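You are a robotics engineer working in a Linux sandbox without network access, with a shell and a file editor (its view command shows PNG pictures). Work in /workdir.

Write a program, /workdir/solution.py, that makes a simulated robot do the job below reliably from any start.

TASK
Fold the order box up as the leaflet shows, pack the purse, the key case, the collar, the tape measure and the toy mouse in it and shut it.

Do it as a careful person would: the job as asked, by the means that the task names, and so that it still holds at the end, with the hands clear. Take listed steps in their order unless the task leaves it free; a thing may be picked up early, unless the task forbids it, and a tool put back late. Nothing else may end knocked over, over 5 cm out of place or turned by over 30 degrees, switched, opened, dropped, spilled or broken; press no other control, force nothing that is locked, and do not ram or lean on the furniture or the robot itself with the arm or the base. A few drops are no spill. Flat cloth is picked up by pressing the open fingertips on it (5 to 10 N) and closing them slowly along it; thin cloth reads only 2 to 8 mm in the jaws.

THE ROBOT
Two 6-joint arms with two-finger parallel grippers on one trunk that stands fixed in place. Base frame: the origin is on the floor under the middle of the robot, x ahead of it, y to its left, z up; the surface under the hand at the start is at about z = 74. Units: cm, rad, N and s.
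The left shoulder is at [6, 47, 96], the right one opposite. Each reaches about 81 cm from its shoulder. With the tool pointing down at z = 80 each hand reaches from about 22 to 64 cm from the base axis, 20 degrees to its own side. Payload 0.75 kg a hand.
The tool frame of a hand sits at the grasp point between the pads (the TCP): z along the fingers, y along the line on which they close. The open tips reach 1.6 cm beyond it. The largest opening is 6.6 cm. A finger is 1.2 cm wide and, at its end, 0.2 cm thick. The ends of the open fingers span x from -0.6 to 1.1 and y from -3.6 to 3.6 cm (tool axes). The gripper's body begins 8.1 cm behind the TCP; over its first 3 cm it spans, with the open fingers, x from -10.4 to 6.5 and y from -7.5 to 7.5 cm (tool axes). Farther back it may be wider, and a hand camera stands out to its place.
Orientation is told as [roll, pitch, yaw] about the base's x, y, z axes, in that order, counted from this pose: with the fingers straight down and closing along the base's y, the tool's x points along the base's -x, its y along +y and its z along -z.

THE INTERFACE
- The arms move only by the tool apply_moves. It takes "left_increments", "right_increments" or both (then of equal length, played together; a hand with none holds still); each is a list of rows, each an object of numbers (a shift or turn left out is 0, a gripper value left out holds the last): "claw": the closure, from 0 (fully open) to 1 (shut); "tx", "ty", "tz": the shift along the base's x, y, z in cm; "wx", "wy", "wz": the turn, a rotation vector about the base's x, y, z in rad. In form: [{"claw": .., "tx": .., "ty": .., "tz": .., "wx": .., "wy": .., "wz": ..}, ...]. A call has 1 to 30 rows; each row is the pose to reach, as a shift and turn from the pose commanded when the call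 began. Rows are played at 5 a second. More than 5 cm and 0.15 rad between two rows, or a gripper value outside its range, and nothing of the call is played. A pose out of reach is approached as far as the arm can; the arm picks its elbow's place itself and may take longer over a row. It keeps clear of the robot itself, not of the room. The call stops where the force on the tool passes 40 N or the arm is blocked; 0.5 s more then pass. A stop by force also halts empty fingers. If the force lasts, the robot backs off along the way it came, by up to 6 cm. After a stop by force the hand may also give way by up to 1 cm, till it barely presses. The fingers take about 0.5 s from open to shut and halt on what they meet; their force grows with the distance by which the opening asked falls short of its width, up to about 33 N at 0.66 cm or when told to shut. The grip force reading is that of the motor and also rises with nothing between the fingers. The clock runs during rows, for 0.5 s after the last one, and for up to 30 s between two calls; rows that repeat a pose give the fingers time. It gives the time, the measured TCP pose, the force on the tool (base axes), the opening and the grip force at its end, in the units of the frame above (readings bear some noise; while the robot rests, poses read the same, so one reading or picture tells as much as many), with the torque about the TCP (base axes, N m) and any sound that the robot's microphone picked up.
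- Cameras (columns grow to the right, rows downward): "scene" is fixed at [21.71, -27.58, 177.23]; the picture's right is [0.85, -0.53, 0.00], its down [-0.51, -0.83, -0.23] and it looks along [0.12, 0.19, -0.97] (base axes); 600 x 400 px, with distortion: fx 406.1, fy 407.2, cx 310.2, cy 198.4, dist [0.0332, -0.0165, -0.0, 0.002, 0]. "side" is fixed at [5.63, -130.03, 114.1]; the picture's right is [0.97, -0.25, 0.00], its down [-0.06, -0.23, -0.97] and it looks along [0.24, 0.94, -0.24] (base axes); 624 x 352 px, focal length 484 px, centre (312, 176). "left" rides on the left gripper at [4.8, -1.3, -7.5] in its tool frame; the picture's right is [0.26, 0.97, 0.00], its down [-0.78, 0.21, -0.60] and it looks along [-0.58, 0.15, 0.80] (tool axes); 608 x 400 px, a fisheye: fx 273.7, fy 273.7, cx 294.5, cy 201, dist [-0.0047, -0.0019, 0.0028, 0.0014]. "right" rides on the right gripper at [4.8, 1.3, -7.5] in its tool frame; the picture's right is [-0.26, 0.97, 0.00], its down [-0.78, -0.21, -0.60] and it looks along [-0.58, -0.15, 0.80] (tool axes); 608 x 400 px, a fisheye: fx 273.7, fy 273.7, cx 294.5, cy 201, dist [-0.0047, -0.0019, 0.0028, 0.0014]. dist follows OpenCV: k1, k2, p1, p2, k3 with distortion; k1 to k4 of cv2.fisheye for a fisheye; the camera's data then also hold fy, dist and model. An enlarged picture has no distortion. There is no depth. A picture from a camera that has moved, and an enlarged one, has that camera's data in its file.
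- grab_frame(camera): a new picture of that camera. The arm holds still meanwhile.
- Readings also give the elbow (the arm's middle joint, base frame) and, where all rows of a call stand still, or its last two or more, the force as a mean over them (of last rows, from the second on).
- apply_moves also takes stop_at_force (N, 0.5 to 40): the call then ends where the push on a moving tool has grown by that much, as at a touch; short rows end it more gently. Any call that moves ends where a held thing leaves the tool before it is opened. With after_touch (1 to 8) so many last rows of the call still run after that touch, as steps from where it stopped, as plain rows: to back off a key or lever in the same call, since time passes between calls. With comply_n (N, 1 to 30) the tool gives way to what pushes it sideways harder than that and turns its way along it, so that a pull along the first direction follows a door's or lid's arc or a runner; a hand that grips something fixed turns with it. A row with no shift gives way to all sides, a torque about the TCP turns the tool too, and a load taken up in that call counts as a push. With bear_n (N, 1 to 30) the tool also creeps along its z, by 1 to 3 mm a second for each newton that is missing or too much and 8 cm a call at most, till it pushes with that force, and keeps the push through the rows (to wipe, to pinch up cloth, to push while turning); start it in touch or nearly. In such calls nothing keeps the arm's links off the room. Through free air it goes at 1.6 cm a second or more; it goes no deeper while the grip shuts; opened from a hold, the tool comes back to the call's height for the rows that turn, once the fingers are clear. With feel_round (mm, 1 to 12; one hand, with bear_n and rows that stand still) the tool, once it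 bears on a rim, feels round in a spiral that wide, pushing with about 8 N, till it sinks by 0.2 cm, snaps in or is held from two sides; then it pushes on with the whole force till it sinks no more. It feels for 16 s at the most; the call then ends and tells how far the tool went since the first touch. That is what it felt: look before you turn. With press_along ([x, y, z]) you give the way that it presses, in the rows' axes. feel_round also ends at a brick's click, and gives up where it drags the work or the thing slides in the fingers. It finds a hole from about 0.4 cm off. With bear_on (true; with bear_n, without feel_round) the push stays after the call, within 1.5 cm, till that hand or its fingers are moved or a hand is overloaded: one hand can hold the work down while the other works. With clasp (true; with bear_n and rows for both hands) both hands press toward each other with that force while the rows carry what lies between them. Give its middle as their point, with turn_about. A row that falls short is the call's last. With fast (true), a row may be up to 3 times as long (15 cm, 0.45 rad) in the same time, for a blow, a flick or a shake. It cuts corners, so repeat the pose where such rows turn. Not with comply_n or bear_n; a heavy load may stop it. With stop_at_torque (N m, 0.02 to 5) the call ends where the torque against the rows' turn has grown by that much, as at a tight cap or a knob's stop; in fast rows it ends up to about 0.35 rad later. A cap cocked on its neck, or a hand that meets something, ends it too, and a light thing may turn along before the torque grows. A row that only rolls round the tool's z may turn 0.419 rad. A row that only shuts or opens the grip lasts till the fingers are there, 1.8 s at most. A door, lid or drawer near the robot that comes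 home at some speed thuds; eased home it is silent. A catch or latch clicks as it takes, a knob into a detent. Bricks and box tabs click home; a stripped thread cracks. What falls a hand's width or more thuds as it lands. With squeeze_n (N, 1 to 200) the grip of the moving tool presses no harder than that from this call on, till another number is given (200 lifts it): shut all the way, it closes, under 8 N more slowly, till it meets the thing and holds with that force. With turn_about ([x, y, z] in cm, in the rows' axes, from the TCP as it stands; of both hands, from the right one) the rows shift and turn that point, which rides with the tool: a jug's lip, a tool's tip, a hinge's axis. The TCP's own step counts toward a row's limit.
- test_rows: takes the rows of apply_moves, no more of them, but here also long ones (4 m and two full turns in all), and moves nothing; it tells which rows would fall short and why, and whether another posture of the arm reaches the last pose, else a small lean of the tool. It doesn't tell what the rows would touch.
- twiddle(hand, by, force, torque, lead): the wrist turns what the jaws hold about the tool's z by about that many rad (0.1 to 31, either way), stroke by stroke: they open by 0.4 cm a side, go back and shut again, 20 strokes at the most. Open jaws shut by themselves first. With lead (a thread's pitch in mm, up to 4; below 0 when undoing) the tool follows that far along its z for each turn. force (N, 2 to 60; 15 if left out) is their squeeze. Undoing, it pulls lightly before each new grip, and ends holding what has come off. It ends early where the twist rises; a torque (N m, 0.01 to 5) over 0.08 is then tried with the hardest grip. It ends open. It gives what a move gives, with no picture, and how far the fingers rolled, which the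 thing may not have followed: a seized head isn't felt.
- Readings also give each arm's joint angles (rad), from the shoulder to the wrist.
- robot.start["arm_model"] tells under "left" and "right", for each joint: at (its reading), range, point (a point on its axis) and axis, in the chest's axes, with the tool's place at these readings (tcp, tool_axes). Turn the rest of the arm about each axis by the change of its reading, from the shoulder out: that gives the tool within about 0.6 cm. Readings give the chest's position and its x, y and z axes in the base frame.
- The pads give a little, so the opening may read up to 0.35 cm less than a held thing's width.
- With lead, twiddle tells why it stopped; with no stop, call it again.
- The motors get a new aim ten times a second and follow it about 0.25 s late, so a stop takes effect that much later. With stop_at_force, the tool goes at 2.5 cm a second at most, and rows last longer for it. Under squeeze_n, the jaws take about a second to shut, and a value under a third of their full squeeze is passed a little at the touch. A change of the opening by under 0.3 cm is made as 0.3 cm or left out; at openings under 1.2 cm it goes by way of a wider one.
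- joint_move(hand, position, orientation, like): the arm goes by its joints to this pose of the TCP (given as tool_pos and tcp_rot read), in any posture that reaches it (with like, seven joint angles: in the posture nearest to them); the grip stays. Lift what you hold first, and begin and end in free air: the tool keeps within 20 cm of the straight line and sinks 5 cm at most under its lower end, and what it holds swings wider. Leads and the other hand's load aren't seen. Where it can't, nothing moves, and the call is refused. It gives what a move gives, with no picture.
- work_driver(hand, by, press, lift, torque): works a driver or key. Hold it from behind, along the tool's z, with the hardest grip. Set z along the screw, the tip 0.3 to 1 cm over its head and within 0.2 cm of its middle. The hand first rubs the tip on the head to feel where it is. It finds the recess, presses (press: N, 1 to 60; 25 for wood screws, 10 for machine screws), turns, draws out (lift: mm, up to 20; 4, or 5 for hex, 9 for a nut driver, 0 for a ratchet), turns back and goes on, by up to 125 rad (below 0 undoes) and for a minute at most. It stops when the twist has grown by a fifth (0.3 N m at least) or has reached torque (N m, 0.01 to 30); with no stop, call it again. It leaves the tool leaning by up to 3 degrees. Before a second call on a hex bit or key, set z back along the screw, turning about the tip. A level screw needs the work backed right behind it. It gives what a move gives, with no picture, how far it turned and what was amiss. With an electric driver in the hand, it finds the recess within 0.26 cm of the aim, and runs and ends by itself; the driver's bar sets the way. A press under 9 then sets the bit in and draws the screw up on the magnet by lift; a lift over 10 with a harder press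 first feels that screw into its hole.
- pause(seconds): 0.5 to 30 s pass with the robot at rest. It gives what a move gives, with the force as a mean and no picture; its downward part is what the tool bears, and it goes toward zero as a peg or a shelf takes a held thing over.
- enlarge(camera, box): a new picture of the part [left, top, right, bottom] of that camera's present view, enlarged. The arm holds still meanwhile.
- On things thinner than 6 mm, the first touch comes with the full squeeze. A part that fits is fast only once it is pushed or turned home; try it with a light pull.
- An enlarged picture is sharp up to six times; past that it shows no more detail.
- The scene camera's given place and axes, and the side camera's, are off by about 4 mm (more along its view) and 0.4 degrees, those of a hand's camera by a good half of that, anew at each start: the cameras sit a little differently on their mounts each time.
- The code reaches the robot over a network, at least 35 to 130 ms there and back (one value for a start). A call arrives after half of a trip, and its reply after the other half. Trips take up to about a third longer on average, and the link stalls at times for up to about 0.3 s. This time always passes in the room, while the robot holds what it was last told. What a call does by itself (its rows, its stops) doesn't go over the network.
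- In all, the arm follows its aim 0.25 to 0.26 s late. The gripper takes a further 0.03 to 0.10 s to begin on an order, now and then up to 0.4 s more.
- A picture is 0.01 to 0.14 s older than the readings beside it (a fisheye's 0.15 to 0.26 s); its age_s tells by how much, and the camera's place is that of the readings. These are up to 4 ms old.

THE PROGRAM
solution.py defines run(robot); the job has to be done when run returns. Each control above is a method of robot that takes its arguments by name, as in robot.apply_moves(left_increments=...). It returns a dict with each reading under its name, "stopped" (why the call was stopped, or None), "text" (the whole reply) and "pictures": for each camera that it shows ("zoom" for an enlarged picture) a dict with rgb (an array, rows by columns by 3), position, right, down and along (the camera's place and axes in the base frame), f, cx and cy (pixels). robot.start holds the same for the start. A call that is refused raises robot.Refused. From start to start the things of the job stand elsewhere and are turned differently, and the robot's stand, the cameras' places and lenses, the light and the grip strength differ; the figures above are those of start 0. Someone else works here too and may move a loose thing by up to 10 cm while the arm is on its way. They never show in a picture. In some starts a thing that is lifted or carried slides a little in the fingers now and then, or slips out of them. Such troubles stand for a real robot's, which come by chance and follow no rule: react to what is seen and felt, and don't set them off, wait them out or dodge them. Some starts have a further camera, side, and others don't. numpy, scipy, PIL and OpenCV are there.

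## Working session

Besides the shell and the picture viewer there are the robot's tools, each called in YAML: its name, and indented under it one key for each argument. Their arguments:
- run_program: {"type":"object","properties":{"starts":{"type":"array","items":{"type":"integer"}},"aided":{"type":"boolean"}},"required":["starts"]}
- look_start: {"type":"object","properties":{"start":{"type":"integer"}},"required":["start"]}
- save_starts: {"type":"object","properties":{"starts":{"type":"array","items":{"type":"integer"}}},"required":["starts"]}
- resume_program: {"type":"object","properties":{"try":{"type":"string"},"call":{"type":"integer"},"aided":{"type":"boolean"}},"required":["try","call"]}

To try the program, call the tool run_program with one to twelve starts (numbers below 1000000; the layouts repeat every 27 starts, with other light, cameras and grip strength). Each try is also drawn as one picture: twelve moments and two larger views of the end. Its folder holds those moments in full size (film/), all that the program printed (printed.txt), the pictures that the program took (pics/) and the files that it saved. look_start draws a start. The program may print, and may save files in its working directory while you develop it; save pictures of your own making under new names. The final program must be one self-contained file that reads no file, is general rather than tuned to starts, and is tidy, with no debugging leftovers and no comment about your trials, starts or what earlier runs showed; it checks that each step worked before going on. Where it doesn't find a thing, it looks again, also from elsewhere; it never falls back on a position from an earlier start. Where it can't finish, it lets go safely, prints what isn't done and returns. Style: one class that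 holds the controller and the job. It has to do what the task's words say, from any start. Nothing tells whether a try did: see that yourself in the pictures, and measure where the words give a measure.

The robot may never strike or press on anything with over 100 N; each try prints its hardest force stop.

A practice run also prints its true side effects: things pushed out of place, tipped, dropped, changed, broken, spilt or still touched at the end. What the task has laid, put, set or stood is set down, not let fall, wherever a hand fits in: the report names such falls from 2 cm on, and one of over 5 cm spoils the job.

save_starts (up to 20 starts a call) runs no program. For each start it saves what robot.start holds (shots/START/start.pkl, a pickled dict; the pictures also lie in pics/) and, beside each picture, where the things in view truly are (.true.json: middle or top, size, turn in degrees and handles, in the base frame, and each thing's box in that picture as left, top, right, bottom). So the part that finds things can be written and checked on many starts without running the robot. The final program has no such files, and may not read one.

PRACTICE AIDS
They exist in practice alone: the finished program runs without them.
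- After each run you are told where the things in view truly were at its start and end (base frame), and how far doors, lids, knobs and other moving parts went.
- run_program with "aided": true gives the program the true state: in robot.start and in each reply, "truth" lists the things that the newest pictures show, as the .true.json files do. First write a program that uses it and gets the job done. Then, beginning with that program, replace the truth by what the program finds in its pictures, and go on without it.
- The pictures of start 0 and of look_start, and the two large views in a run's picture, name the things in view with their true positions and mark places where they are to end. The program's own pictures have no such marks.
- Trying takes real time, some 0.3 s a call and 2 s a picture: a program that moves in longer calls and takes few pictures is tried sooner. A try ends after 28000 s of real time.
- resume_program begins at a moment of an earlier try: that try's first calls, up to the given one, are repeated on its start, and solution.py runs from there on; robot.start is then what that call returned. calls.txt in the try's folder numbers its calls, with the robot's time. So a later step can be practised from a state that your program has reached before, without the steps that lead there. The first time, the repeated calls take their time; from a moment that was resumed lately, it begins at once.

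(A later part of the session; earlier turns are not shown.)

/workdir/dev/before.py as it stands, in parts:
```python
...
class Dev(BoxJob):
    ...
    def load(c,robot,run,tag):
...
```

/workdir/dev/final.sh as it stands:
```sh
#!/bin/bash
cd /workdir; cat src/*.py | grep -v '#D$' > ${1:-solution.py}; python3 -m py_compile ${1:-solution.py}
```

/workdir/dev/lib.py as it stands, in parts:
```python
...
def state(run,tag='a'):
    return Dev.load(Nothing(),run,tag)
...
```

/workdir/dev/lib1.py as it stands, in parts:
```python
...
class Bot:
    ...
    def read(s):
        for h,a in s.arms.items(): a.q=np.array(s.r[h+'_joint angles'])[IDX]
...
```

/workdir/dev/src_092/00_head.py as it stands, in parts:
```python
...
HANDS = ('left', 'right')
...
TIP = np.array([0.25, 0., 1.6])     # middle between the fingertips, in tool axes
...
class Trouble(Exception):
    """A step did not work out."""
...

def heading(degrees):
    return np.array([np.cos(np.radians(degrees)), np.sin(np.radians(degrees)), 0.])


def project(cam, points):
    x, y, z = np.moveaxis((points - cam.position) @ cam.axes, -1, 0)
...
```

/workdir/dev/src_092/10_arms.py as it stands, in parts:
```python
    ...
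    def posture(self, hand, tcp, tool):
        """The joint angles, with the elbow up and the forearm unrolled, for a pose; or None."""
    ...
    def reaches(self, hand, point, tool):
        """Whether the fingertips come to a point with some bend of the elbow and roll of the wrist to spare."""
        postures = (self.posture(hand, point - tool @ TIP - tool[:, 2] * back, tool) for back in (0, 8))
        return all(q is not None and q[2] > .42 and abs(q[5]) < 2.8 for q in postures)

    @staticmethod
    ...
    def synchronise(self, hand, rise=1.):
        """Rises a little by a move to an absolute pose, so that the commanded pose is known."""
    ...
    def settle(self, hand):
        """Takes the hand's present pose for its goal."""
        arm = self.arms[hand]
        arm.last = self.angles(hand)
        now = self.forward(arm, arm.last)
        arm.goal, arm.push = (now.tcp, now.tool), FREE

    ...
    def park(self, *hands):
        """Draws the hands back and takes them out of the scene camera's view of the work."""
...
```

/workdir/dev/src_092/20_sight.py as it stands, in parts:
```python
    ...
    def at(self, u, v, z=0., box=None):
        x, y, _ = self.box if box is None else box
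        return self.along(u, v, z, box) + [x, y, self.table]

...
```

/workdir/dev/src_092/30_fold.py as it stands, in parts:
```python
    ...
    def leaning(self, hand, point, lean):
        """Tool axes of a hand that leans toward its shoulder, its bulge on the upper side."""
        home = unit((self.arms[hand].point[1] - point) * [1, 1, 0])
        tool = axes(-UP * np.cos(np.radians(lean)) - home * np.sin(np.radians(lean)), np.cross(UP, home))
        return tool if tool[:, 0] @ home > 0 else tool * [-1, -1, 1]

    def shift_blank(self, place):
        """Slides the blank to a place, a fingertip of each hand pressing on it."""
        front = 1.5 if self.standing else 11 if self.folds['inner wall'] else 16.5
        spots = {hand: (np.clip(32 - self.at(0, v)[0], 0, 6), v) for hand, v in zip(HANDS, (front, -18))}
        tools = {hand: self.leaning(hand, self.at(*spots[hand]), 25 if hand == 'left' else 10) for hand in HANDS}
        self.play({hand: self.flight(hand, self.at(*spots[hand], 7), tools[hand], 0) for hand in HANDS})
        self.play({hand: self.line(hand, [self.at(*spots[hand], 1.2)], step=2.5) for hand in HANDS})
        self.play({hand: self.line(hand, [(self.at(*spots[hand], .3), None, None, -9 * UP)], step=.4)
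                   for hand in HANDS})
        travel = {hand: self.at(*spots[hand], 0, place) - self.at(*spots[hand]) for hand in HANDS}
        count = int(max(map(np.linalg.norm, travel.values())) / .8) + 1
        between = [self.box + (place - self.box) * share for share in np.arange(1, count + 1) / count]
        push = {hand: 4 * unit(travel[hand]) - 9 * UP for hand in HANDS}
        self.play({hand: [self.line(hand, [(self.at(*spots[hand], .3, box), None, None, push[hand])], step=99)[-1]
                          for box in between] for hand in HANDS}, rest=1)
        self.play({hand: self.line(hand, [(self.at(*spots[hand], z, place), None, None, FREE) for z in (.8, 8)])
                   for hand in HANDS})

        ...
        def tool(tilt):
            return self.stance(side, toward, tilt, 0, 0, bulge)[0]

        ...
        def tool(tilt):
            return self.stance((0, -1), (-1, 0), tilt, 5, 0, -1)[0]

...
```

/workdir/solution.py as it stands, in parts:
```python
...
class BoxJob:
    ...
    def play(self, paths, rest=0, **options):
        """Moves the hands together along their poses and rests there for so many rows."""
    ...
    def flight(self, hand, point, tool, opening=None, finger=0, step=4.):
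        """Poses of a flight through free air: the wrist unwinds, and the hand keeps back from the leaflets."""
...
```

```bash
cd /workdir; cat src/20_sight.py; cat dev/dry4.py; cat dev/e31.py
```

```text
    # ---------------------------------------------------------------- cameras

    @staticmethod
    def camera(picture):
        return SimpleNamespace(
            image=cv2.GaussianBlur(np.asarray(picture['rgb'], np.float32), (0, 0), .6),
            position=np.array(picture['position'], float),
            axes=np.array([picture['right'], picture['down'], picture['along']], float).T,
            fx=picture['f'], fy=picture.get('fy', picture['f']), cx=picture['cx'], cy=picture['cy'],
            dist=picture.get('dist'), model=picture.get('model'))

    def overhead(self, centre=None, radius=None):
        """A picture of the scene camera, enlarged about a point if one is given."""
        if centre is None:
            picture = self.robot.grab_frame(camera='scene')['pictures']['scene']
        else:
            size = np.array(self.scene.image.shape[1::-1], float)
            half = size * min(.5, self.scene.fx * radius / np.linalg.norm(centre - self.scene.position) / size[1])
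            middle = np.clip(project(self.scene, centre), half, size - half)
            box = np.r_[middle - half, middle + half].round().astype(int).tolist()
            picture = self.robot.enlarge(camera='scene', box=box)['pictures']['zoom']
        cam = self.camera(picture)
        cam.hand, cam.given = None, (cam.position, cam.axes)
        return nudged(cam, self.scene_error)

    def snap(self, hand):
        """A picture of a hand's camera, placed where that camera truly is."""
        arm, reply = self.arms[hand], self.reply
        cam = self.camera(self.robot.grab_frame(camera=hand)['pictures'][hand])
        tool = Rotation.from_euler('xyz', reply[hand + '_tcp_rot']).as_matrix() @ HOME
        cam.mount = tool.T @ (cam.position - reply[hand + '_tool_pos']), tool.T @ cam.axes
        cam.hand, cam.read, cam.way = hand, arm.read.copy(), arm.way.copy()
        cam.weight = self.forward(arm, arm.read).weight
        cam.position, cam.axes = self.mounted(cam, arm.error)
        return cam

    def mounted(self, cam, error):
        pose = self.forward(self.arms[cam.hand], cam.read + self.deviation(error, cam.way, cam.weight))
        return pose.tcp + pose.tool @ (cam.mount[0] + error[18:21]), pose.tool @ turn(error[21:]) @ cam.mount[1]

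    # ---------------------------------------------------------------- the blank

    def at(self, u, v, z=0., box=None):
        x, y, _ = self.box if box is None else box
        return self.along(u, v, z, box) + [x, y, self.table]

    def along(self, u, v, z=0., box=None):
        yaw = (self.box if box is None else box)[2]
        return np.stack(np.broadcast_arrays(u, v, z), -1) @ turn(yaw * UP).T

    def local(self, point):
        return (point - self.at(0, 0)) @ turn(self.box[2] * UP)

    def panels(self, box=None, folds=None):
        """The corners of every panel, in the base frame."""
        box, folds = self.box if box is None else box, self.folds.values() if folds is None else folds
        frames, corners = {None: (turn(box[2] * UP), self.at(0, 0, CARD / 2, box))}, []
        for (name, (parent, (du, dv), outline)), degrees in zip(PANELS.items(), folds):
            (rot, shift), outline = frames[parent], np.c_[outline, np.zeros(len(outline))]
            step = turn(np.radians(degrees) * np.array([dv, -du, 0]))
            frames[name] = rot, shift = rot @ step, shift + rot @ (outline[0] - step @ outline[0])
            corners.append(outline @ rot.T + shift + CARD / 2 * UP)
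        return corners

    @staticmethod
    def rim(panels):
        """Points all round each panel, and points a little farther along its edge."""
        corners = np.concatenate(panels)
        return BETWEEN[0] @ corners, BETWEEN[1] @ corners

    @staticmethod
    def silhouette(polygons, shape):
        mask = np.zeros(shape[:2], np.uint8)
        for polygon in polygons:
            cv2.fillPoly(mask, [np.clip(polygon * 8, -1e5, 1e5).round().astype(np.int32)], 1, shift=3)
        return mask

    def edges(self, cam, panels, reach):
        """Seeks the box's outline against the table, up to reach pixels off: which rim points, where, which way."""
        points, ahead = self.rim(panels)
        pixels = project(cam, points)
        run = project(cam, ahead) - pixels
        out = run[:, ::-1] * [1, -1] / (np.linalg.norm(run, axis=1)[:, None] + 1e-9)
        polygons = np.split(pixels, np.cumsum(BETWEEN[2])[:-1])
        mask = self.silhouette(polygons, cam.image.shape)
        inside = [np.max([ndimage.map_coordinates(mask, (pixels + side * gap * out).T[::-1], order=0)
                          for gap in (2.5, 4, 6)], 0).astype(int) for side in (-1, 1)]
        out *= (inside[0] - inside[1])[:, None]
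        # The outside of a standing panel takes on the table's colour, so that its top would pass for its foot.
        normals = [unit(np.cross(corners[1] - corners[0], corners[-1] - corners[0])) for corners in panels]
        dull = self.silhouette([polygon for polygon, corners, normal in zip(polygons, panels, normals)
                                if normal @ (cam.position - corners[0]) < 0 and normal[2] > -.7], cam.image.shape)
        out *= 1 - ndimage.map_coordinates(dull, (pixels - 2 * out).T[::-1], order=0)[:, None]
        steps = np.arange(-reach - 3, reach + 3.01, .5)
        colour = sample(cam.image, pixels[:, None] + steps[:, None] * out[:, None]) + 5
        red, blue = colour[..., 0], colour[..., 2]
        drop = blue[:, 4:-8] - blue[:, 8:-4]
        pale = np.log(blue / red)
        card = (pale[:, :-12] - pale[:, 12:] > .15) & (blue[:, :-12] > 80) & (red[:, 12:] > .45 * red[:, :-12])
        score, rows = np.where(card, drop, 0), np.arange(len(points))
        best = np.clip(score.argmax(1), 1, drop.shape[1] - 2)
        before, peak, after = (drop[rows, best + k] for k in (-1, 0, 1))
        found = (score[rows, best] > 10) & (peak >= before) & (peak >= after)
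        offset = steps[6:-6][best] + .25 * (before - after) / np.minimum(before - 2 * peak + after, -1e-3)
        return found, (pixels + offset[:, None] * out)[found], out[found]

    def register(self, cam, reaches):
        """Places the camera so that the flat blank fits its picture; None if it does not."""
        def misses(x):
            return np.r_[((project(nudged(cam, x), points) - pixels) * out).sum(1), .3 * x[:3], 3 * x[3:]]

        panels, change = self.panels(), np.zeros(6)
        for reach in reaches:
            found, pixels, out = self.edges(nudged(cam, change), panels, reach)
            if found.sum() < 40:
                return None
            points = self.rim(panels)[0][found]
            fit = least_squares(misses, change, loss='cauchy', f_scale=max(reach / 6, .3))
            change = fit.x
        if (np.abs(fit.fun[:-6]) < .5).sum() < max(40, .7 * found.sum()):
            return None
        placed = nudged(cam, change)
        spread = np.linalg.inv(fit.jac.T @ fit.jac) * .3 ** 2
        return SimpleNamespace(position=self.local(placed.position), axes=turn(-self.box[2] * UP) @ placed.axes,
                               spread=spread)

    def locate(self, cam, reaches=(16, 8, 4, 2), least=50):
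        """Fits the box's place and its folds to its outline in a picture; True if they fit."""
        def misses(x):
            off = ((project(cam, self.rim(self.panels(x[:3], x[3:]))[0][found]) - pixels) * out).sum(1)
            return np.r_[off / np.sqrt(1 + (off / max(reach / 5, .6)) ** 2), (x - expected) / doubt]

        expected = x = np.r_[self.box, list(self.folds.values())]
        doubt = np.array([3, 3, .2] + [3 if degrees else .2 for degrees in self.folds.values()])
        for reach in reaches:
            found, pixels, out = self.edges(cam, self.panels(x[:3], x[3:]), reach)
            if found.sum() < least:
                return False
            fit = least_squares(misses, x, x_scale=doubt, max_nfev=12)
            x = fit.x
        spread = np.sqrt(np.diag(np.linalg.inv(fit.jac.T @ fit.jac)))
        fitting = (np.abs(fit.fun[:-len(x)]) < .5).sum()
        self.quality = found.sum(), (np.abs(fit.fun[:-len(x)]) < .5).sum(), spread[:3] * [1, 1, 20]  #D
        if fitting < max(least, .6 * found.sum()) or (spread[:3] * [1, 1, 20]).max() > .25:
            return False
        self.box = x[:3]
        self.seen = dict(zip(PANELS, x[3:]))  #D
        return True

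    def judge(self, cam, names, settings, slack=0):
        """Takes that setting of these panels' folds which fits a picture best, by outline and brown cut edges.

        The outline may lie so many pixels off as slack tells.
        """
        def outlines(setting):
            panels = self.panels(folds={**self.folds, **dict(zip(names, setting))}.values())
            return np.split(project(cam, self.rim(panels)[0]), np.cumsum(BETWEEN[2])[:-1])

        rgb = (cam.image + 4) / self.white[cam.hand]
        pale, light = np.log(rgb[..., 2] / rgb[..., 0]), rgb.max(-1)
        card = np.where(light > .25, np.clip((pale + .22) / .1, -1, np.clip((light - .4) / .2, 0, 1)), -.1)
        card = np.pad(card, slack)
        lines = cv2.dilate(cv2.morphologyEx(pale, cv2.MORPH_BLACKHAT, np.ones((7, 7))), np.ones((3, 3)))
        lines = np.clip(lines / .12, 0, 1) * ndimage.binary_erosion(light > .25, iterations=3)
        if 'ear' in names[0]:       # an ear shows against the base, while the box's own outline would mislead
            lines *= ndimage.binary_erosion(self.silhouette(outlines([90]), pale.shape), iterations=7)
        scores = []
        for setting in settings:
            polygons = outlines(setting)
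            own = np.concatenate([polygon for name, polygon in zip(PANELS, polygons) if name in names])
            _, best, _, shift = cv2.minMaxLoc(match(card, self.silhouette(polygons, pale.shape)))
            scores.append(best + 30 * ndimage.map_coordinates(lines, (own + shift - slack).T[::-1], order=1).sum())
        self.folds.update(zip(names, settings[np.argmax(scores)]))

    def plan_view(self, cam, grid, height=0.):
        """The picture's colours at these points of the table's plan."""
        return sample(cam.image, project(cam, np.insert(grid, 2, self.table + height, -1))) + 4

    def balance(self, cam):
        """Notes the colour of white in this camera: by the flat blank and, as that may glare, the wood round it."""
        card, wood = (self.at(*plan(1, (-13 - more, -28 - more), (13 + more, 13 + more)).reshape(-1, 2).T)[:, :2]
                      for more in (0, 12))
        colours = self.plan_view(cam, card)
        self.white[cam.hand] = np.median(colours[colours[:, 1] > .75 * np.percentile(colours[:, 1], 95)], 0)
        tint, light = self.tints(cam, wood)
        tint = tint[(np.linalg.norm(tint - WOOD, axis=1) < .15) & (light > .5)]
        if len(tint) > 50:
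            self.white[cam.hand][::2] *= np.exp(np.median(tint, 0) - WOOD)

    def tints(self, cam, grid, height=0.):
        """Colour and brightness at these points of the table's plan."""
        rgb = self.plan_view(cam, grid, height) / self.white[cam.hand]
        return np.log(rgb[..., ::2] / rgb[..., 1:2]), rgb.max(-1)

    def search(self, cam):
        """Seeks the box, folded as it should be by now, anywhere on the table."""
        view = self.plan_view(cam, plan(2))
        pale, bright = np.log(view[..., 2] / view[..., 0]), view[..., 1]
        lit = bright > .55 * np.percentile(bright, 90)
        card = np.where(lit & (pale > np.percentile(pale[lit], [20, 85]).mean()), 1, -1).astype(np.float32)
        card = cv2.copyMakeBorder(card, 80, 80, 80, 80, cv2.BORDER_CONSTANT, value=-1)
        best, (x, y, turned) = (-np.inf,), self.box
        for yaw in turned + np.radians(np.arange(-60, 61, 3) if self.places else np.arange(-180, 180, 3)):
            rays = (corners - cam.position for corners in self.panels((x, y, yaw)))
            shadows = (cam.position + ray * (self.table - cam.position[2]) / ray[:, 2:] for ray in rays)
            inside = self.silhouette([(shadow[:, 1::-1] - [y, x]) * 2 + 80 for shadow in shadows], (161, 161))
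            ring = cv2.dilate(inside, np.ones((11, 11))) - inside
            score = match(card, inside / inside.sum() - ring / ring.sum())
            if self.places:
                score -= np.linalg.norm(plan(2) - [x, y], axis=-1) > 16
            row, column = np.unravel_index(score.argmax(), score.shape)
            best = max(best, (score.max(), 10 + row / 2, -75 + column / 2, yaw))
        self.box = np.array(best[1:])

    def look(self):
        """Finds the box afresh; the hands go out of the view, though one that holds it only if it must."""
        self.park(*(hand for hand in HANDS if hand != self.holder))
        was = self.box
        for attempt in range(3):
            if attempt:
                self.park(*HANDS)
                self.search(self.overhead())
            if self.locate(self.overhead(self.at(0, -7), 30 + 6 * attempt), least=50 if self.holder else 80):
                return
            self.box = was
        raise Trouble('the box is not to be seen')

    def viewpoints(self, hand):
        """Fingertip places and tool axes from which a hand sees the flat blank, with its joints set variously."""
        side = 1 if hand == 'left' else -1
        for u, v, z, lean, yaw in ((-8, 13, 15, 0, -70), (4, 12, 14, 20, -130), (3, 10, 14, 30, -80),
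                                   (-10, 7, 14, 20, 10), (-6, 20, 12, 0, -110), (-10, 10, 14, 0, -20)):
            tool = turn([-side * np.radians(lean), 0, 0]) @ turn(side * np.radians(yaw) * UP) @ HOME
            point = np.maximum(self.at(u, side * (v + 3) - 3, z), [29, -99, 0])
            for nearer in range(0, 24, 2):
                q = self.posture(hand, point + [0, side * nearer, 0] - tool @ TIP, tool)
                if q is not None and q[2] > .6:
                    yield point + [0, side * nearer, 0], tool
                    break

    def survey(self, hand):
        """Looks at the flat blank from overhead and from all round, and fits the errors; the hands are parked."""
        for attempt in range(4):
            self.search(self.overhead())
            cam, place, views = self.overhead(self.at(0, -7), 33 + 2 * attempt), len(self.places), []
            seen = self.register(cam, (16, 8, 4, 2))
            if not seen:
                continue
            self.places.append(self.box.copy())
            self.views.append((None, place, cam.given, seen))
            self.calibrate()
            for point, tool in self.viewpoints(hand):
                self.fly(hand, point + attempt * UP, tool, OPEN, rest=2)
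                cam = self.snap(hand)
                seen = self.register(cam, (35, 20, 10, 4, 2))
                if seen:
                    if hand not in self.white:
                        self.balance(cam)
                    cam.image = None
                    views.append((hand, place, cam, seen))
            self.look()
            print('  views', hand, len(views), self.box - self.places[place])  #D
            if len(views) >= 4 - attempt // 2 and np.abs((self.box - self.places[place]) * [1, 1, 20]).max() < .3:
                self.views += views
                return self.calibrate()
        raise Trouble(f'the {hand} hand does not get a good look at the flat box')

    def sound(self, hand):
        """Presses the fingertips on the flat blank here and there, which tells how high they truly are."""
        arm = self.arms[hand]
        for u, v in ((-11, -23), (11, -23), (12, 0), (6, 17), (-6, 17), (-11, 0)):
            distance = np.linalg.norm((self.at(u, v) - arm.point[1])[:2])
            lean = np.clip(1.3 * (distance - 48), 0, 30)
            spot = self.at(u, v, CARD - .05 + .6 * np.sin(np.radians(lean)))
            tool = self.leaning(hand, spot, lean)
            if distance > 30 and spot[0] > 26 and self.reaches(hand, spot, tool):
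                self.fly(hand, spot + 7 * UP, tool, 0)
                self.touch_down(hand, spot, 13)
                self.touches.append((hand, arm.read.copy(), arm.way.copy(), spot[2] - self.table))
                print('  touch', hand, spot[:2], round(self.tip(hand)[2] - spot[2], 2))  #D
                self.move(hand, (spot + UP, None, None, FREE), spot + 7 * UP, step=2.5)
        self.park(hand)

    def calibrate(self):
        """Fits the arms' errors, the scene camera's and the blank's places to all views and touches of the blank."""
        floor = np.diag([.04] * 3 + [.002] * 3) ** 2
        weights = [np.linalg.cholesky(np.linalg.inv(seen.spread + (floor if hand else floor / 100))).T
                   for hand, _, _, seen in self.views]

        def misses(x):
            errors, scene, places = dict(zip(HANDS, x[:48].reshape(2, 24))), x[48:54], x[55:].reshape(-1, 3)
            out = [(errors[hand] - ERROR_MEAN) / ERROR_SPREAD for hand in HANDS]
            out += [scene / ([.5] * 3 + [.007] * 3), [(x[54] - 74) / .3], (places - self.places).ravel() / 5]
            for (hand, place, cam, seen), weight in zip(self.views, weights):
                position, rot = (self.mounted(cam, errors[hand]) if hand else
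                                 (cam[0] + scene[:3], turn(scene[3:]) @ cam[1]))
                frame = turn(places[place, 2] * UP)
                out.append(weight @ np.r_[frame @ seen.position + [*places[place, :2], x[54]] - position,
                                          rotvec(frame @ seen.axes @ rot.T)])
            for hand, read, way, height in self.touches:
                arm = self.arms[hand]
                pose = self.forward(arm, read + self.deviation(errors[hand], way, self.forward(arm, read).weight))
                out.append([((pose.tcp + pose.tool @ TIP)[2] - x[54] - height) / .07])
            return np.concatenate(out)

        start = np.r_[self.arms['left'].error, self.arms['right'].error, self.scene_error, self.table,
                      np.ravel(self.places)]
        fit = least_squares(misses, start, x_scale='jac', max_nfev=10)
        fit = least_squares(misses, fit.x, loss='soft_l1', f_scale=2, x_scale='jac', max_nfev=15)
        self.arms['left'].error, self.arms['right'].error = fit.x[:24], fit.x[24:48]
        self.scene_error, self.table = fit.x[48:54], fit.x[54]
        self.places = list(fit.x[55:].reshape(-1, 3))
        self.box = self.places[-1].copy()
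        print('  calibrated', self.table.round(2), fit.fun[len(fit.fun) - len(self.touches):] * .07, *(arm.error[18:21] for arm in self.arms.values()))  #D
        for hand in HANDS:
            self.settle(hand)

import sys,glob,os,io,contextlib,inspect
src=open('/workdir/dev/dry.py').read().replace("r=Dry(); G['run'](r); print('dry end t=',r.t)","")
exec(src)
GOODS,TIP,UP=G['GOODS'],G['TIP'],G['UP']
Dev.snap=lambda s,h:G['SimpleNamespace'](position=np.zeros(3)); Dev.spot=lambda *a:True; Dev.score=0
def boxpts(j):
    P=[]
    for name,c in zip(G['PANELS'],j.panels()):
        if name=='base': continue
        for k in range(1,len(c)-1):
            for a in np.linspace(0,1,40):
                for b in np.linspace(0,1-a,max(2,int(40*(1-a)))): P.append(c[0]+a*(c[k]-c[0])+b*(c[k+1]-c[0]))
    return cKDTree(np.array(P))
runs=sys.argv[1:] or [os.path.basename(os.path.dirname(f)) for f in sorted(glob.glob('/workdir/runs/09[01]*/st_raise_back.pkl'))]
for run in runs:
    r=Dry(); j=Dev.load(r,run,'raise_back'); T=boxpts(j); res={}; held=[None]
    play=j.play
    def P(paths,rest=0,**o):
        st=[(f.function,f.lineno) for f in inspect.stack() if f.function in('pick','set_down','park')][0]
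        for h,poses in paths.items():
            for tcp,tool,w,_ in poses:
                f,b=cloud(j,h,j.posture(h,tcp,tool),w)
                for lab,X in (('f',f),('b',b))+((('g',tcp+held[0]@tool.T),) if j.carrying else ()):
                    d=T.query(X)[0]; k=(cur,st[0][:3]+str(st[1]),lab); res[k]=min(res.get(k,99),d.min())
        play(paths,rest,**o)
    j.play=P
    def grip(hand,opening,n,rows=1):
        j.arms[hand].opening=r.w[hand]=opening or W[0]; return j.arms[hand].opening
    j.grip=grip; W=[0]
    with contextlib.redirect_stdout(io.StringIO()):
        for cur in GOODS:
            j.park('left','right'); W[0]=j.grasp(cur).width
            h=j.pick(cur)
            g=G['plan'](3,(-3,-3),(3,3)); g=g[j.outside(cur,g,j.goods[cur][2])<0]+j.goods[cur][:2]
            held[0]=(np.insert(g,2,j.table,-1)-(h.tip-h.tool@TIP))@h.tool
            if h.hand=='left' and h.width<5.2:
                a=j.box[2]+(0 if cur=='toy mouse' else np.pi/2); j.set_down(cur,h,j.at(*GOODS[cur].slot),[a]); j.goods[cur][2]=a+np.pi/2
            else: j.set_down(cur,h,j.free_spot(cur,h.hand),np.radians(range(0,180,20)))
            j.park('left','right')
    print(run,' '.join(f'{k[0][:3]}:{k[1]}{k[2]}={v:.1f}' for k,v in res.items() if v<(.75 if k[2]!='b' else 1.5)))
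exec(open('/workdir/dev/lib.py').read())
j=state('090_start9','prepare')
base=j.heights.copy()
j.heights=np.zeros_like(base); j.heights[plan(2)[...,0]<18]=12
for s in range(27):
    T={}
    for f in glob.glob(f'shots/{s}/pics/*.true.json'):
        t_=json.load(open(f))
        for t in (t_ if isinstance(t_,list) else t_.get('things',[])): T[t['name']]=t
    j.goods={n:np.r_[T[n]['centre'][:2],np.radians(T[n].get('yaw',0))] for n in GOODS if n in T}
    b=T['order box']; j.box=np.r_[b['centre'][:2],np.radians(b['yaw']%360-180)]
    out=[]
    for n in list(j.goods):
        try:
            w=j.grasp(n)
            if w.hand=='right' or abs(w.lean)>20 or w.width>5.2:
                o=f'{n} {j.goods[n][:2].round()} {w.hand} {w.lean} w{w.width:.1f}'
                if w.hand=='right':
                    p=j.free_spot(n,'right'); o+=f' -> {p} off {j.read_plan(j.off_box(),p[None])[0]:.1f} L{np.linalg.norm(p-[6,47]):.0f}'
                out.append(o)
        except Trouble as e: out.append('!!'+str(e))
    print(s,(j.box*[1,1,57.3]).round(),len(j.goods),' | '.join(out))
```

```bash
cd /workdir; cat dev/dry.py; cat dev/dry2.py
```

```text
#!/usr/bin/env python3
# dry run of solution.py: kinematics only. usage: dry.py RUN TAG  (state), checks reach, row limits and clearances
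import sys,pickle,runpy,numpy as np
sys.dont_write_bytecode=True
G=runpy.run_path('/workdir/solution.py'); G=G['run'].__globals__
Dev,turn,rotvec,HOME,JOINTS,Rotation=(G[k] for k in ('Dev','turn','rotvec','HOME','JOINTS','Rotation'))
def grid(x,y,z):
    g=np.stack(np.meshgrid(*[np.linspace(a,b,max(2,int((b-a)/1.5)+1)) for a,b in (x,y,z)],indexing='ij'),-1)
    m=np.zeros(g.shape[:3],bool); m[[0,-1]]=1; m[:,[0,-1]]=1; m[:,:,[0,-1]]=1; return g[m]
BODY=np.r_[grid((-2.5,2.5),(-7.5,7.5),(-11,-8.1)),grid((-10.4,-5),(-3,3),(-15,-9.5)),grid((2.5,6.5),(-3,3),(-11,-8.1)),grid((-3,3),(-3,3),(-22,-11))]
def cloud(j,h,q,w):
    p=j.forward(j.arms[h],q); f=[]
    for z in np.arange(1.6,-8.2,-1.):
        d=min(1.6-z,6.5)*.36
        f+=[[x,s*y,z] for s in(1,-1) for x in(-.35-d,.25,.85+d) for y in(w/2,w/2+.2+d)]
    e,wr=p.points[2],p.points[4]; fa=np.array([wr+(e-wr)*t+d for t in np.linspace(0,1,10) for d in np.r_[np.eye(3),-np.eye(3)]*3])
    return p.tcp+np.array(f)@p.tool.T,np.r_[p.tcp+BODY@p.tool.T,fa]
from scipy.spatial import cKDTree
class Dry:
    Refused=RuntimeError
    def __init__(s): s.start={'time':0,'pictures':{}}; s.t=0; s.j=None; s.log=[]
    def bind(s,j):
        s.j=j; s.cmd={h:a.origin for h,a in j.arms.items()}; s.q={h:a.command.copy() for h,a in j.arms.items()}; s.w={h:a.opening for h,a in j.arms.items()}
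        s.way={h:a.way.copy() for h,a in j.arms.items()}; s.rd={h:a.read.copy() for h,a in j.arms.items()}; j.reply=s.reply()
    def reply(s):
        r={'time':s.t,'stopped':None,'text':''}
        for h,a in s.j.arms.items():
            q=np.zeros(7); q[JOINTS]=s.rd[h]; p=s.j.forward(a,s.rd[h])
            r.update({h+'_joint angles':q,h+'_tool_pos':p.tcp,h+'_tcp_rot':Rotation.from_matrix(p.tool@HOME).as_euler('xyz'),h+'_ft_force':np.zeros(3),h+'_torque':np.zeros(3),h+'_grip_width':s.w[h],h+'_grip_force':5.})
        return r
    def apply_moves(s,**kw):
        j=s.j; rows={h:kw[h+'_increments'] for h in j.arms if h+'_increments' in kw}; n=len(next(iter(rows.values()))); last=dict(s.cmd); worst=[99,99,99,99]
        for i in range(n):
            for h in rows:
                r=rows[h][i]; a=j.arms[h]; g=lambda *k:np.array([r.get(x,0) for x in k]); p=s.cmd[h][0]+g('tx','ty','tz'); R=turn(g('wx','wy','wz'))@s.cmd[h][1]
                if np.linalg.norm(p-last[h][0])>5 or np.linalg.norm(rotvec(R@last[h][1].T))>.15: print('  !! ROW TOO LONG',h,i,np.linalg.norm(p-last[h][0]),np.linalg.norm(rotvec(R@last[h][1].T)))
                last[h]=p,R; q=j.inverse(a,p,R,s.q[h])
                if q is None: print('  !! command out of reach',h,p); continue
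                s.q[h]=q; wt=j.forward(a,q).weight; s.rd[h]=np.clip(s.rd[h],q+j.lag(np.ones(6),wt),q+j.lag(-np.ones(6),wt))
                if 'claw' in r: s.w[h]=6.6*(1-r['claw'])
                worst[3]=min(worst[3],q[2])
            C={h:cloud(j,h,s.rd[h]+j.deviation(a.error,0,j.forward(a,s.rd[h]).weight),s.w[h]) for h,a in j.arms.items()}
            worst[0]=min(worst[0],cKDTree(np.vstack(C['left'])).query(np.vstack(C['right']))[0].min())
            for h in rows:
                B=C[h][1]; worst[1]=min(worst[1],B[:,2].min()-74); A=np.vstack(C[h]); worst[2]=min(worst[2],np.maximum(A[:,0]-17.5,A[:,2]-82).min())
        s.cmd=last; s.t+=n*.2+.6
        if worst[0]<3 or worst[1]<2 or worst[2]<1.5 or worst[3]<.5: print(f'  !! t={s.t:.0f} hands {worst[0]:.1f} table {worst[1]:.1f} platform {worst[2]:.1f} elbow {worst[3]:.2f}',list(rows))
        return s.reply()
    def pause(s,seconds): s.t+=seconds; return s.reply()
    def joint_move(s,hand,position,orientation):
        s.cmd[hand]=np.array(position),Rotation.from_euler('xyz',orientation).as_matrix()@HOME; s.rd[hand]=s.q[hand]=s.j.inverse(s.j.arms[hand],*s.cmd[hand],s.q[hand]); return s.reply()
load=Dev.load.__func__
def dload(c,robot,run,tag):
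    j=load(c,robot,run,tag); robot.bind(j); return j
Dev.load=classmethod(dload); Dev.dry=True
Dev.see=lambda s,tag='',*a,**k:print('see',tag,f't={s.reply["time"]:.0f}')
Dev.show=lambda *a,**k:None; Dev.save=lambda s,t:None; Dev.refit=lambda s,*a,**k:True
r=Dry(); G['run'](r); print('dry end t=',r.t)
#!/usr/bin/env python3
# dry run of stages: dry2.py FIRST LAST foot dx,dy,dyaw ...
import sys,glob,json
src=open('/workdir/dev/dry.py').read().replace("r=Dry(); G['run'](r); print('dry end t=',r.t)","")
exec(src)
import io,contextlib
Dev.see=lambda *a,**k:None
def look(s): s.park(*(h for h in G['HANDS'] if h!=s.holder))
Dev.look=look; Dev.snap=lambda s,h:None; Dev.overhead=lambda *a:None
def judge(s,*a): s.clicks=2
Dev.spot=lambda *a:False; Dev.lid_is_down=lambda s:(s.press_lid(),True)[1]
Dev.judge=judge
def let_go(s): raise SystemError
Dev.let_go=let_go
first,last,foot=sys.argv[1:4]
for a in sys.argv[4:]:
    off=np.array(a.split(','),float)*[1,1,1/57.3]; r=Dry(); j=Dev.load(r,'073_start11','b'); j.leaflet=float(foot)
    def place(x,y,d=0,within=.7): j.park(*G['HANDS']); j.box=np.array([x,y,d/57.3])+off*within/.7
    j.place=place; j.pack=lambda:None
    if first in('turn_ears','lock_front'): place(min(40.5,j.leaflet-17.2),-8.2)
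    if first in('raise_back','close'): place(38.8,4.8)
    bend=j.bend; j.bend=lambda name,*a,**k:(print("--",name),bend(name,*a,**k))
    o=io.StringIO()
    with contextlib.redirect_stdout(o):
        try: G['stages'](j,first,last)
        except SystemError: pass
    at='';print('#',a,'t',round(r.t))
    for l in o.getvalue().split('\n'):
        if l[:2] in('==','--'): at=l
        elif ('!!' in l and not ('table 1.' in l and float(l.split('platform')[1].split()[0])>1.5 and float(l.split('hands')[1].split()[0])>3 and float(l.split('elbow')[1].split()[0])>.5)) or 'FAIL' in l or 'TROUBLE' in l: print(at,l)
```

```bash
cd /workdir; cat > dev/e34.py <<'EOF'
exec(open('/workdir/dev/lib.py').read())
j=state('090_start9','prepare')
def path(hand,v,lean,place):
    spot=(np.clip(32-j.at(0,v)[0],0,6),v); tool=j.leaning(hand,j.at(*spot),lean); Q=[]
    for s in np.linspace(0,1,6):
        p=j.at(*spot,0,j.box+(place-j.box)*s); q=j.posture(hand,p-tool@TIP,tool)
        if q is None: return 'None@%.1f'%s
        Q.append(q)
    Q=np.array(Q); return '%.2f/%.2f/%.2f'%(Q[:,4].min(),np.abs(Q[:,3]).max(),Q[:,2].min())
first=np.array([36.7,-15.3,np.radians(7)])
for s in range(27):
    T={}
    for f in glob.glob(f'shots/{s}/pics/*.true.json'):
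        t_=json.load(open(f))
        for t in (t_ if isinstance(t_,list) else t_.get('things',[])): T[t['name']]=t
    b=T['order box']; j.box=np.r_[b['centre'][:2],np.radians(b['yaw']%360-180)]
    print(s,(j.box*[1,1,57.3]).round(),'L',*[path('left',16.5,l,first) for l in (25,18,12)],'R',path('right',-18,10,first))
for a,b,v in ((first,(45,-13,0),11),((45,-13,0),(40.5,-13,0),11),((40.5,-13,0),(40.5,-8.2,0),11),((40.5,-8.2,0),(38.8,4.8,0),1.5),((38.8,4.8,0),(38.8,4.8,0),1.5)):
    j.box=np.array(a,float); b=np.array(b,float)
    print(a,b,'L',*[path('left',v,l,b) for l in (25,18,12)],'R',path('right',-18,10,b))
EOF
python3 dev/e34.py
```

```text
0 [ 34. -15. -20.] L 0.35/0.10/1.48 0.56/0.05/1.34 0.74/0.02/1.20 R 0.22/0.06/2.06
1 [ 42. -14.  -8.] L 0.37/0.21/1.42 0.57/0.10/1.28 0.74/0.05/1.13 R 0.35/0.02/2.18
2 [ 31. -14.  -2.] L 0.28/0.05/1.64 0.49/0.02/1.51 0.66/0.01/1.39 R 0.24/0.07/2.15
3 [ 45. -16. -22.] L 0.38/0.27/0.85 None@0.0 None@0.0 R 0.34/0.01/2.22
4 [43. -7. -3.] L 0.33/0.30/1.64 0.53/0.14/1.51 0.71/0.07/1.40 R 0.36/0.08/1.97
5 [ 41. -21.  21.] L 0.35/0.08/1.31 0.56/0.04/1.14 0.74/0.02/0.97 R 0.36/0.10/1.94
6 [ 42.  -2. -26.] L 0.35/0.41/1.58 0.55/0.21/1.45 0.72/0.11/1.33 R 0.38/0.20/2.03
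7 [ 34. -17. -17.] L 0.35/0.07/1.43 0.56/0.03/1.28 0.74/0.02/1.13 R 0.21/0.03/2.11
8 [ 36. -27.  31.] L 0.44/0.26/1.16 0.64/0.13/0.97 0.82/0.07/0.75 R 0.37/0.15/2.08
9 [ 33. -17. -20.] L 0.35/0.04/1.42 0.56/0.02/1.27 0.74/0.01/1.12 R 0.19/0.02/2.00
10 [ 40. -11. -14.] L 0.37/0.24/1.54 0.57/0.11/1.41 0.74/0.06/1.28 R 0.33/0.09/2.21
11 [ 42. -13.  -6.] L 0.37/0.21/1.46 0.57/0.10/1.31 0.74/0.05/1.17 R 0.35/0.02/2.14
12 [ 48. -12.   1.] L 0.39/0.29/1.36 0.58/0.14/1.21 0.75/0.07/1.05 R 0.35/0.01/1.80
13 [ 38. -12. -23.] L 0.37/0.23/1.40 0.57/0.10/1.26 0.74/0.05/1.10 R 0.27/0.11/2.19
14 [ 48. -17.   6.] L 0.37/0.20/1.16 0.57/0.09/0.97 0.74/0.05/0.75 R 0.36/0.07/1.81
15 [ 39. -14. -20.] L 0.37/0.22/1.35 0.57/0.10/1.20 0.74/0.05/1.04 R 0.27/0.08/2.22
16 [35.  6. -4.] L None@0.0 0.20/0.20/1.50 0.36/0.11/1.39 R 0.40/0.24/1.84
17 [ 37. -12.  -1.] L 0.31/0.10/1.65 0.52/0.05/1.52 0.69/0.02/1.40 R 0.33/0.06/2.22
18 [ 38. -15.  26.] L 0.33/0.11/1.61 0.53/0.05/1.49 0.71/0.03/1.36 R 0.35/0.01/1.93
19 [ 40. -16.   4.] L 0.35/0.10/1.52 0.56/0.04/1.38 0.74/0.02/1.24 R 0.35/0.02/2.12
20 [45.  0.  7.] L 0.21/0.40/1.62 0.41/0.20/1.50 0.58/0.10/1.39 R 0.36/0.11/1.55
21 [ 43. -12. -14.] L 0.38/0.29/1.37 0.58/0.14/1.22 0.75/0.07/1.06 R 0.35/0.06/2.14
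22 [38. -3.  3.] L None@0.0 0.35/0.12/1.52 0.52/0.06/1.40 R 0.37/0.14/1.95
23 [45. -2.  0.] L 0.26/0.40/1.62 0.46/0.20/1.50 0.64/0.10/1.39 R 0.36/0.11/1.71
24 [ 36. -14.  -3.] L 0.35/0.07/1.63 0.56/0.03/1.50 0.74/0.02/1.38 R 0.29/0.04/2.22
25 [ 50. -17.   2.] L 0.38/0.25/1.04 0.57/0.12/0.81 None@0.0 R 0.36/0.07/1.77
26 [ 35. -14.  -3.] L 0.34/0.05/1.65 0.55/0.02/1.52 0.73/0.01/1.40 R 0.27/0.05/2.22
[ 36.7  -15.3    0.12] [ 45. -13.   0.] L 0.49/0.13/1.15 0.71/0.07/0.95 0.91/0.04/0.73 R 0.35/0.00/1.95
(45, -13, 0) [ 40.5 -13.    0. ] L 0.52/0.06/1.15 0.74/0.03/0.96 0.94/0.02/0.74 R 0.40/0.02/1.95
(40.5, -13, 0) [40.5 -8.2  0. ] L 0.40/0.06/1.33 0.61/0.03/1.17 0.80/0.02/1.01 R 0.40/0.05/2.03
(40.5, -8.2, 0) [38.8  4.8  0. ] L 0.31/0.18/1.06 0.51/0.08/0.85 None@0.0 R 0.45/0.08/1.72
(38.8, 4.8, 0) [38.8  4.8  0. ] L 0.30/0.00/1.74 0.51/0.00/1.62 0.68/0.00/1.51 R 0.61/0.00/1.73
```

```bash
cd /workdir; python3 - <<'EOF'
import re
def sub(f,a,b):
    s=open(f).read(); assert s.count(a)==1,(f,a); open(f,'w').write(s.replace(a,b))
sub('src/00_head.py','''def heading(degrees):
    return np.array([np.cos(np.radians(degrees)), np.sin(np.radians(degrees)), 0.])


''','')
sub('src/10_arms.py','''        """Whether the fingertips come to a point with some bend of the elbow and roll of the wrist to spare."""
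        postures = (self.posture(hand, point - tool @ TIP - tool[:, 2] * back, tool) for back in (0, 8))
        return all(q is not None and q[2] > .42 and abs(q[5]) < 2.8 for q in postures)
''','''        """Whether the fingertips come to a point with elbow and wrist still bent, and some roll to spare."""
        postures = (self.posture(hand, point - tool @ TIP - tool[:, 2] * back, tool) for back in (0, 8))
        return all(q is not None and q[2] > .42 and q[4] > .25 and abs(q[5]) < 2.8 for q in postures)
''')
sub('src/10_arms.py','''                self.settle(hand)
        self.park(*HANDS)

    def recover''','''                self.settle(hand)
        try:
            self.park(*HANDS)
        except Trouble:     # no straight way leads out of this posture
            for hand in HANDS:
                self.synchronise(hand, 0 if self.arms[hand].parked else 12)
            self.park(*HANDS)

    def recover''')
sub('src/30_fold.py','''        front = 1.5 if self.standing else 11 if self.folds['inner wall'] else 16.5
''','''        def tool(hand, best):
            for lean in sorted(range(0, 40, 5), key=lambda lean: abs(lean - best)):
                leaning = self.leaning(hand, self.at(*spots[hand]), lean)
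                if all(self.reaches(hand, self.at(*spots[hand], 0, box), leaning) for box in (self.box, place)):
                    return leaning
            raise Trouble(f'the {hand} hand does not reach the box')

        front = 1.5 if self.standing else 11 if self.folds['inner wall'] else 16.5
''')
sub('src/30_fold.py','''        tools = {hand: self.leaning(hand, self.at(*spots[hand]), 25 if hand == 'left' else 10) for hand in HANDS}
''','''        tools = {'left': tool('left', 25), 'right': tool('right', 10)}
''')
EOF
grep -n "heading" src/*.py dev/devbase.py
cat > dev/e34.py <<'EOF'
exec(open('/workdir/dev/lib.py').read())
j=state('090_start9','prepare')
def leans(place):
    got=[]; L=j.leaning; j.leaning=lambda h,p,l:(got.append((h,l)),L(h,p,l))[1]
    class Stop(Exception): pass
    def stop(*a,**k): raise Stop
    j.flight=stop
    try: j.shift_blank(place+(place-j.box)*[0,0,.35])
    except Stop: pass
    except Trouble as e: got.append(('!!',e))
    del j.leaning; return dict(got)
first=np.array([36.7,-15.3,np.radians(7)])
rng=np.random.default_rng(0)
for s in range(27):
    T={}
    for f in glob.glob(f'shots/{s}/pics/*.true.json'):
        t_=json.load(open(f))
        for t in (t_ if isinstance(t_,list) else t_.get('things',[])): T[t['name']]=t
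    b=T['order box']; B=np.r_[b['centre'][:2],np.radians(b['yaw']%360-180)]; j.box=B; out=[str(list(leans(first).values()))]
    for d in ((8,0),(-8,0),(0,8),(0,-8)):
        j.box=B+[*d,0]; out.append(str(list(leans(first).values())))
    print(s,(B*[1,1,57.3]).round(),*out)
j.folds['inner wall']=12
for a,b,v in ((first,(45,-13,0),11),((45,-13,0),(40.5,-13,0),11),((40.5,-13,0),(40.5,-8.2,0),11),((40.5,-8.2,0),(38.8,4.8,0),1.5),((38.8,4.8,0),(38.8,4.8,0),1.5)):
    j.box=np.array(a,float); j.standing=v<2; print(a,b,leans(np.array(b,float)))
EOF
python3 dev/e34.py; python3 dev/e31.py
```

```text
0 [ 34. -15. -20.] [25, 5] [25, 10] [25, 0] [25, 10] [25, 5]
1 [ 42. -14.  -8.] [25, 10] [25, 10] [25, 5] [25, 10] [25, 10]
2 [ 31. -14.  -2.] [25, 5] [25, 10] [25, 5] [20, 10] [25, 5]
3 [ 45. -16. -22.] [25, 10] [0, Trouble('the left hand does not reach the box')] [25, 5] [25, 10] [0, Trouble('the left hand does not reach the box')]
4 [43. -7. -3.] [25, 10] [25, 10] [20, 10] [20, 10] [25, 10]
5 [ 41. -21.  21.] [25, 10] [25, 10] [25, 10] [25, 10] [25, 10]
6 [ 42.  -2. -26.] [25, 10] [25, 10] [20, 10] [25, 10] [25, 10]
7 [ 34. -17. -17.] [25, 5] [25, 10] [25, 0] [25, 10] [25, 5]
8 [ 36. -27.  31.] [25, 10] [25, 10] [25, 10] [25, 10] [35, 10]
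9 [ 33. -17. -20.] [25, 5] [25, 10] [25, 0] [25, 10] [25, 5]
10 [ 40. -11. -14.] [25, 10] [25, 10] [25, 10] [25, 10] [25, 10]
11 [ 42. -13.  -6.] [25, 10] [25, 10] [25, 5] [25, 10] [25, 10]
12 [ 48. -12.   1.] [25, 10] [25, 10] [25, 10] [25, 10] [25, 10]
13 [ 38. -12. -23.] [25, 10] [25, 10] [25, 5] [25, 10] [25, 5]
14 [ 48. -17.   6.] [25, 10] [25, 10] [25, 10] [25, 10] [0, Trouble('the left hand does not reach the box')]
15 [ 39. -14. -20.] [25, 10] [25, 10] [25, 5] [25, 10] [25, 5]
16 [35.  6. -4.] [15, 10] [20, 10] [10, 10] [10, 10] [20, 10]
17 [ 37. -12.  -1.] [25, 10] [25, 10] [20, 10] [20, 10] [25, 10]
18 [ 38. -15.  26.] [25, 10] [25, 10] [20, 10] [20, 10] [25, 10]
19 [ 40. -16.   4.] [25, 10] [25, 10] [25, 10] [25, 10] [25, 10]
20 [45.  0.  7.] [20, 10] [25, 10] [15, 10] [15, 10] [25, 10]
21 [ 43. -12. -14.] [25, 10] [25, 10] [25, 10] [25, 10] [25, 10]
22 [38. -3.  3.] [20, 10] [25, 10] [15, 10] [15, 10] [25, 10]
23 [45. -2.  0.] [25, 10] [25, 10] [20, 10] [20, 10] [25, 10]
24 [ 36. -14.  -3.] [25, 10] [25, 10] [25, 5] [20, 10] [25, 5]
25 [ 50. -17.   2.] [25, 10] [0, Trouble('the left hand does not reach the box')] [25, 10] [25, 10] [0, Trouble('the left hand does not reach the box')]
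26 [ 35. -14.  -3.] [25, 10] [25, 10] [25, 5] [20, 10] [25, 5]
[ 36.7  -15.3    0.12] (45, -13, 0) {'left': 25, 'right': 10}
(45, -13, 0) (40.5, -13, 0) {'left': 25, 'right': 10}
(40.5, -13, 0) (40.5, -8.2, 0) {'left': 25, 'right': 10}
(40.5, -8.2, 0) (38.8, 4.8, 0) {'left': 25, 'right': 10}
(38.8, 4.8, 0) (38.8, 4.8, 0) {'left': 25, 'right': 10}
0 [ 34. -15. -20.] 5 
1 [ 42. -14.  -8.] 5 tape measure [70. 20.] left -29 w4.1
2 [ 31. -14.  -2.] 5 tape measure [57. -8.] right -16 w4.1 -> [44.  4.] off 3.5 L57
3 [ 45. -16. -22.] 5 
4 [43. -7. -3.] 5 purse [70. 17.] left -39 w5.0
5 [ 41. -21.  21.] 5 toy mouse [54.  1.] left 23 w2.6 | purse [60. 11.] left -23 w5.0
6 [ 42.  -2. -26.] 5 
7 [ 34. -17. -17.] 5 key case [61.  8.] left -29 w5.6
8 [ 36. -27.  31.] 5 
9 [ 33. -17. -20.] 5 toy mouse [57.  1.] right -34 w2.6 -> [33.5  7.5] off 3.5 L48
10 [ 40. -11. -14.] 5 key case [23.  7.] left 23 w3.0
11 [ 42. -13.  -6.] 5 key case [60.  8.] left -23 w3.0
12 [ 48. -12.   1.] 5 
13 [ 38. -12. -23.] 5 toy mouse [64.  8.] left -34 w2.7
14 [ 48. -17.   6.] 5 
15 [ 39. -14. -20.] 5 
16 [35.  6. -4.] 5 toy mouse [66. 20.] left 23 w2.6
17 [ 37. -12.  -1.] 5 
18 [ 38. -15.  26.] 5 toy mouse [64. 17.] left -23 w2.6
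19 [ 40. -16.   4.] 5 toy mouse [60. -6.] right 29 w2.7 -> [37.  2.] off 0.0 L55 | purse [62.  9.] left -29 w4.2
20 [45.  0.  7.] 5 toy mouse [65. 21.] left -23 w2.7
21 [ 43. -12. -14.] 5 
22 [38. -3.  3.] 5 tape measure [61.  9.] left -23 w4.1
23 [45. -2.  0.] 5 
24 [ 36. -14.  -3.] 5 
25 [ 50. -17.   2.] 5 toy mouse [62.  9.] left 23 w2.6 | key case [64. 17.] left -29 w3.0
26 [ 35. -14.  -3.] 5 key case [68. 16.] left -34 w5.6
```

```bash
cd /workdir; python3 - <<'EOF'
s=open('src/30_fold.py').read()
a=s.index("        def tool(hand, best):"); b=s.index("        self.play({hand: self.flight(hand, self.at(*spots[hand], 7)")
s=s[:a]+'''        def choose(hand, v, best):
            leans = sorted(range(0, 45, 5), key=lambda lean: abs(lean - best))
            for u, lean in itertools.product((np.clip(32 - self.at(0, v)[0], 0, 6), -7), leans):
                spots[hand], tools[hand] = (u, v), self.leaning(hand, self.at(u, v), lean)
                if all(self.reaches(hand, self.at(u, v, 0, box), tools[hand]) for box in (self.box, place)):
                    return
            raise Trouble(f'the {hand} hand does not reach the box')

        spots, tools = {}, {}
        choose('left', 1.5 if self.standing else 11 if self.folds['inner wall'] else 16.5, 25)
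        choose('right', -18, 10)
'''+s[b:]
open('src/30_fold.py','w').write(s)
EOF
sed -n '/def shift_blank/,/def touch_down/p' src/30_fold.py; python3 dev/e34.py | grep -n "^3 \|^14 \|^25 \|^16 \|^8 \|Trouble"; dev/final.sh; awk 'length>120' solution.py; python3 -m pyflakes solution.py 2>/dev/null | head
```

```text
    def shift_blank(self, place):
        """Slides the blank to a place, a fingertip of each hand pressing on it."""
        def choose(hand, v, best):
            leans = sorted(range(0, 45, 5), key=lambda lean: abs(lean - best))
            for u, lean in itertools.product((np.clip(32 - self.at(0, v)[0], 0, 6), -7), leans):
                spots[hand], tools[hand] = (u, v), self.leaning(hand, self.at(u, v), lean)
                if all(self.reaches(hand, self.at(u, v, 0, box), tools[hand]) for box in (self.box, place)):
                    return
            raise Trouble(f'the {hand} hand does not reach the box')

        spots, tools = {}, {}
        choose('left', 1.5 if self.standing else 11 if self.folds['inner wall'] else 16.5, 25)
        choose('right', -18, 10)
        self.play({hand: self.flight(hand, self.at(*spots[hand], 7), tools[hand], 0) for hand in HANDS})
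        self.play({hand: self.line(hand, [self.at(*spots[hand], 1.2)], step=2.5) for hand in HANDS})
        self.play({hand: self.line(hand, [(self.at(*spots[hand], .3), None, None, -9 * UP)], step=.4)
                   for hand in HANDS})
        travel = {hand: self.at(*spots[hand], 0, place) - self.at(*spots[hand]) for hand in HANDS}
        count = int(max(map(np.linalg.norm, travel.values())) / .8) + 1
        between = [self.box + (place - self.box) * share for share in np.arange(1, count + 1) / count]
        push = {hand: 4 * unit(travel[hand]) - 9 * UP for hand in HANDS}
        self.play({hand: [self.line(hand, [(self.at(*spots[hand], .3, box), None, None, push[hand])], step=99)[-1]
                          for box in between] for hand in HANDS}, rest=1)
        self.play({hand: self.line(hand, [(self.at(*spots[hand], z, place), None, None, FREE) for z in (.8, 8)])
                   for hand in HANDS})

    def touch_down(self, hand, point, newtons, finger=0):
4:3 [ 45. -16. -22.] [25, 10] [25, 10] [25, 5] [25, 10] [25, 10]
9:8 [ 36. -27.  31.] [25, 10] [25, 10] [25, 10] [25, 10] [35, 10]
15:14 [ 48. -17.   6.] [25, 10] [25, 10] [25, 10] [25, 10] [25, 10]
17:16 [35.  6. -4.] [15, 10] [20, 10] [10, 10] [10, 10] [20, 10]
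26:25 [ 50. -17.   2.] [25, 10] [25, 10] [25, 10] [25, 10] [25, 10]
```

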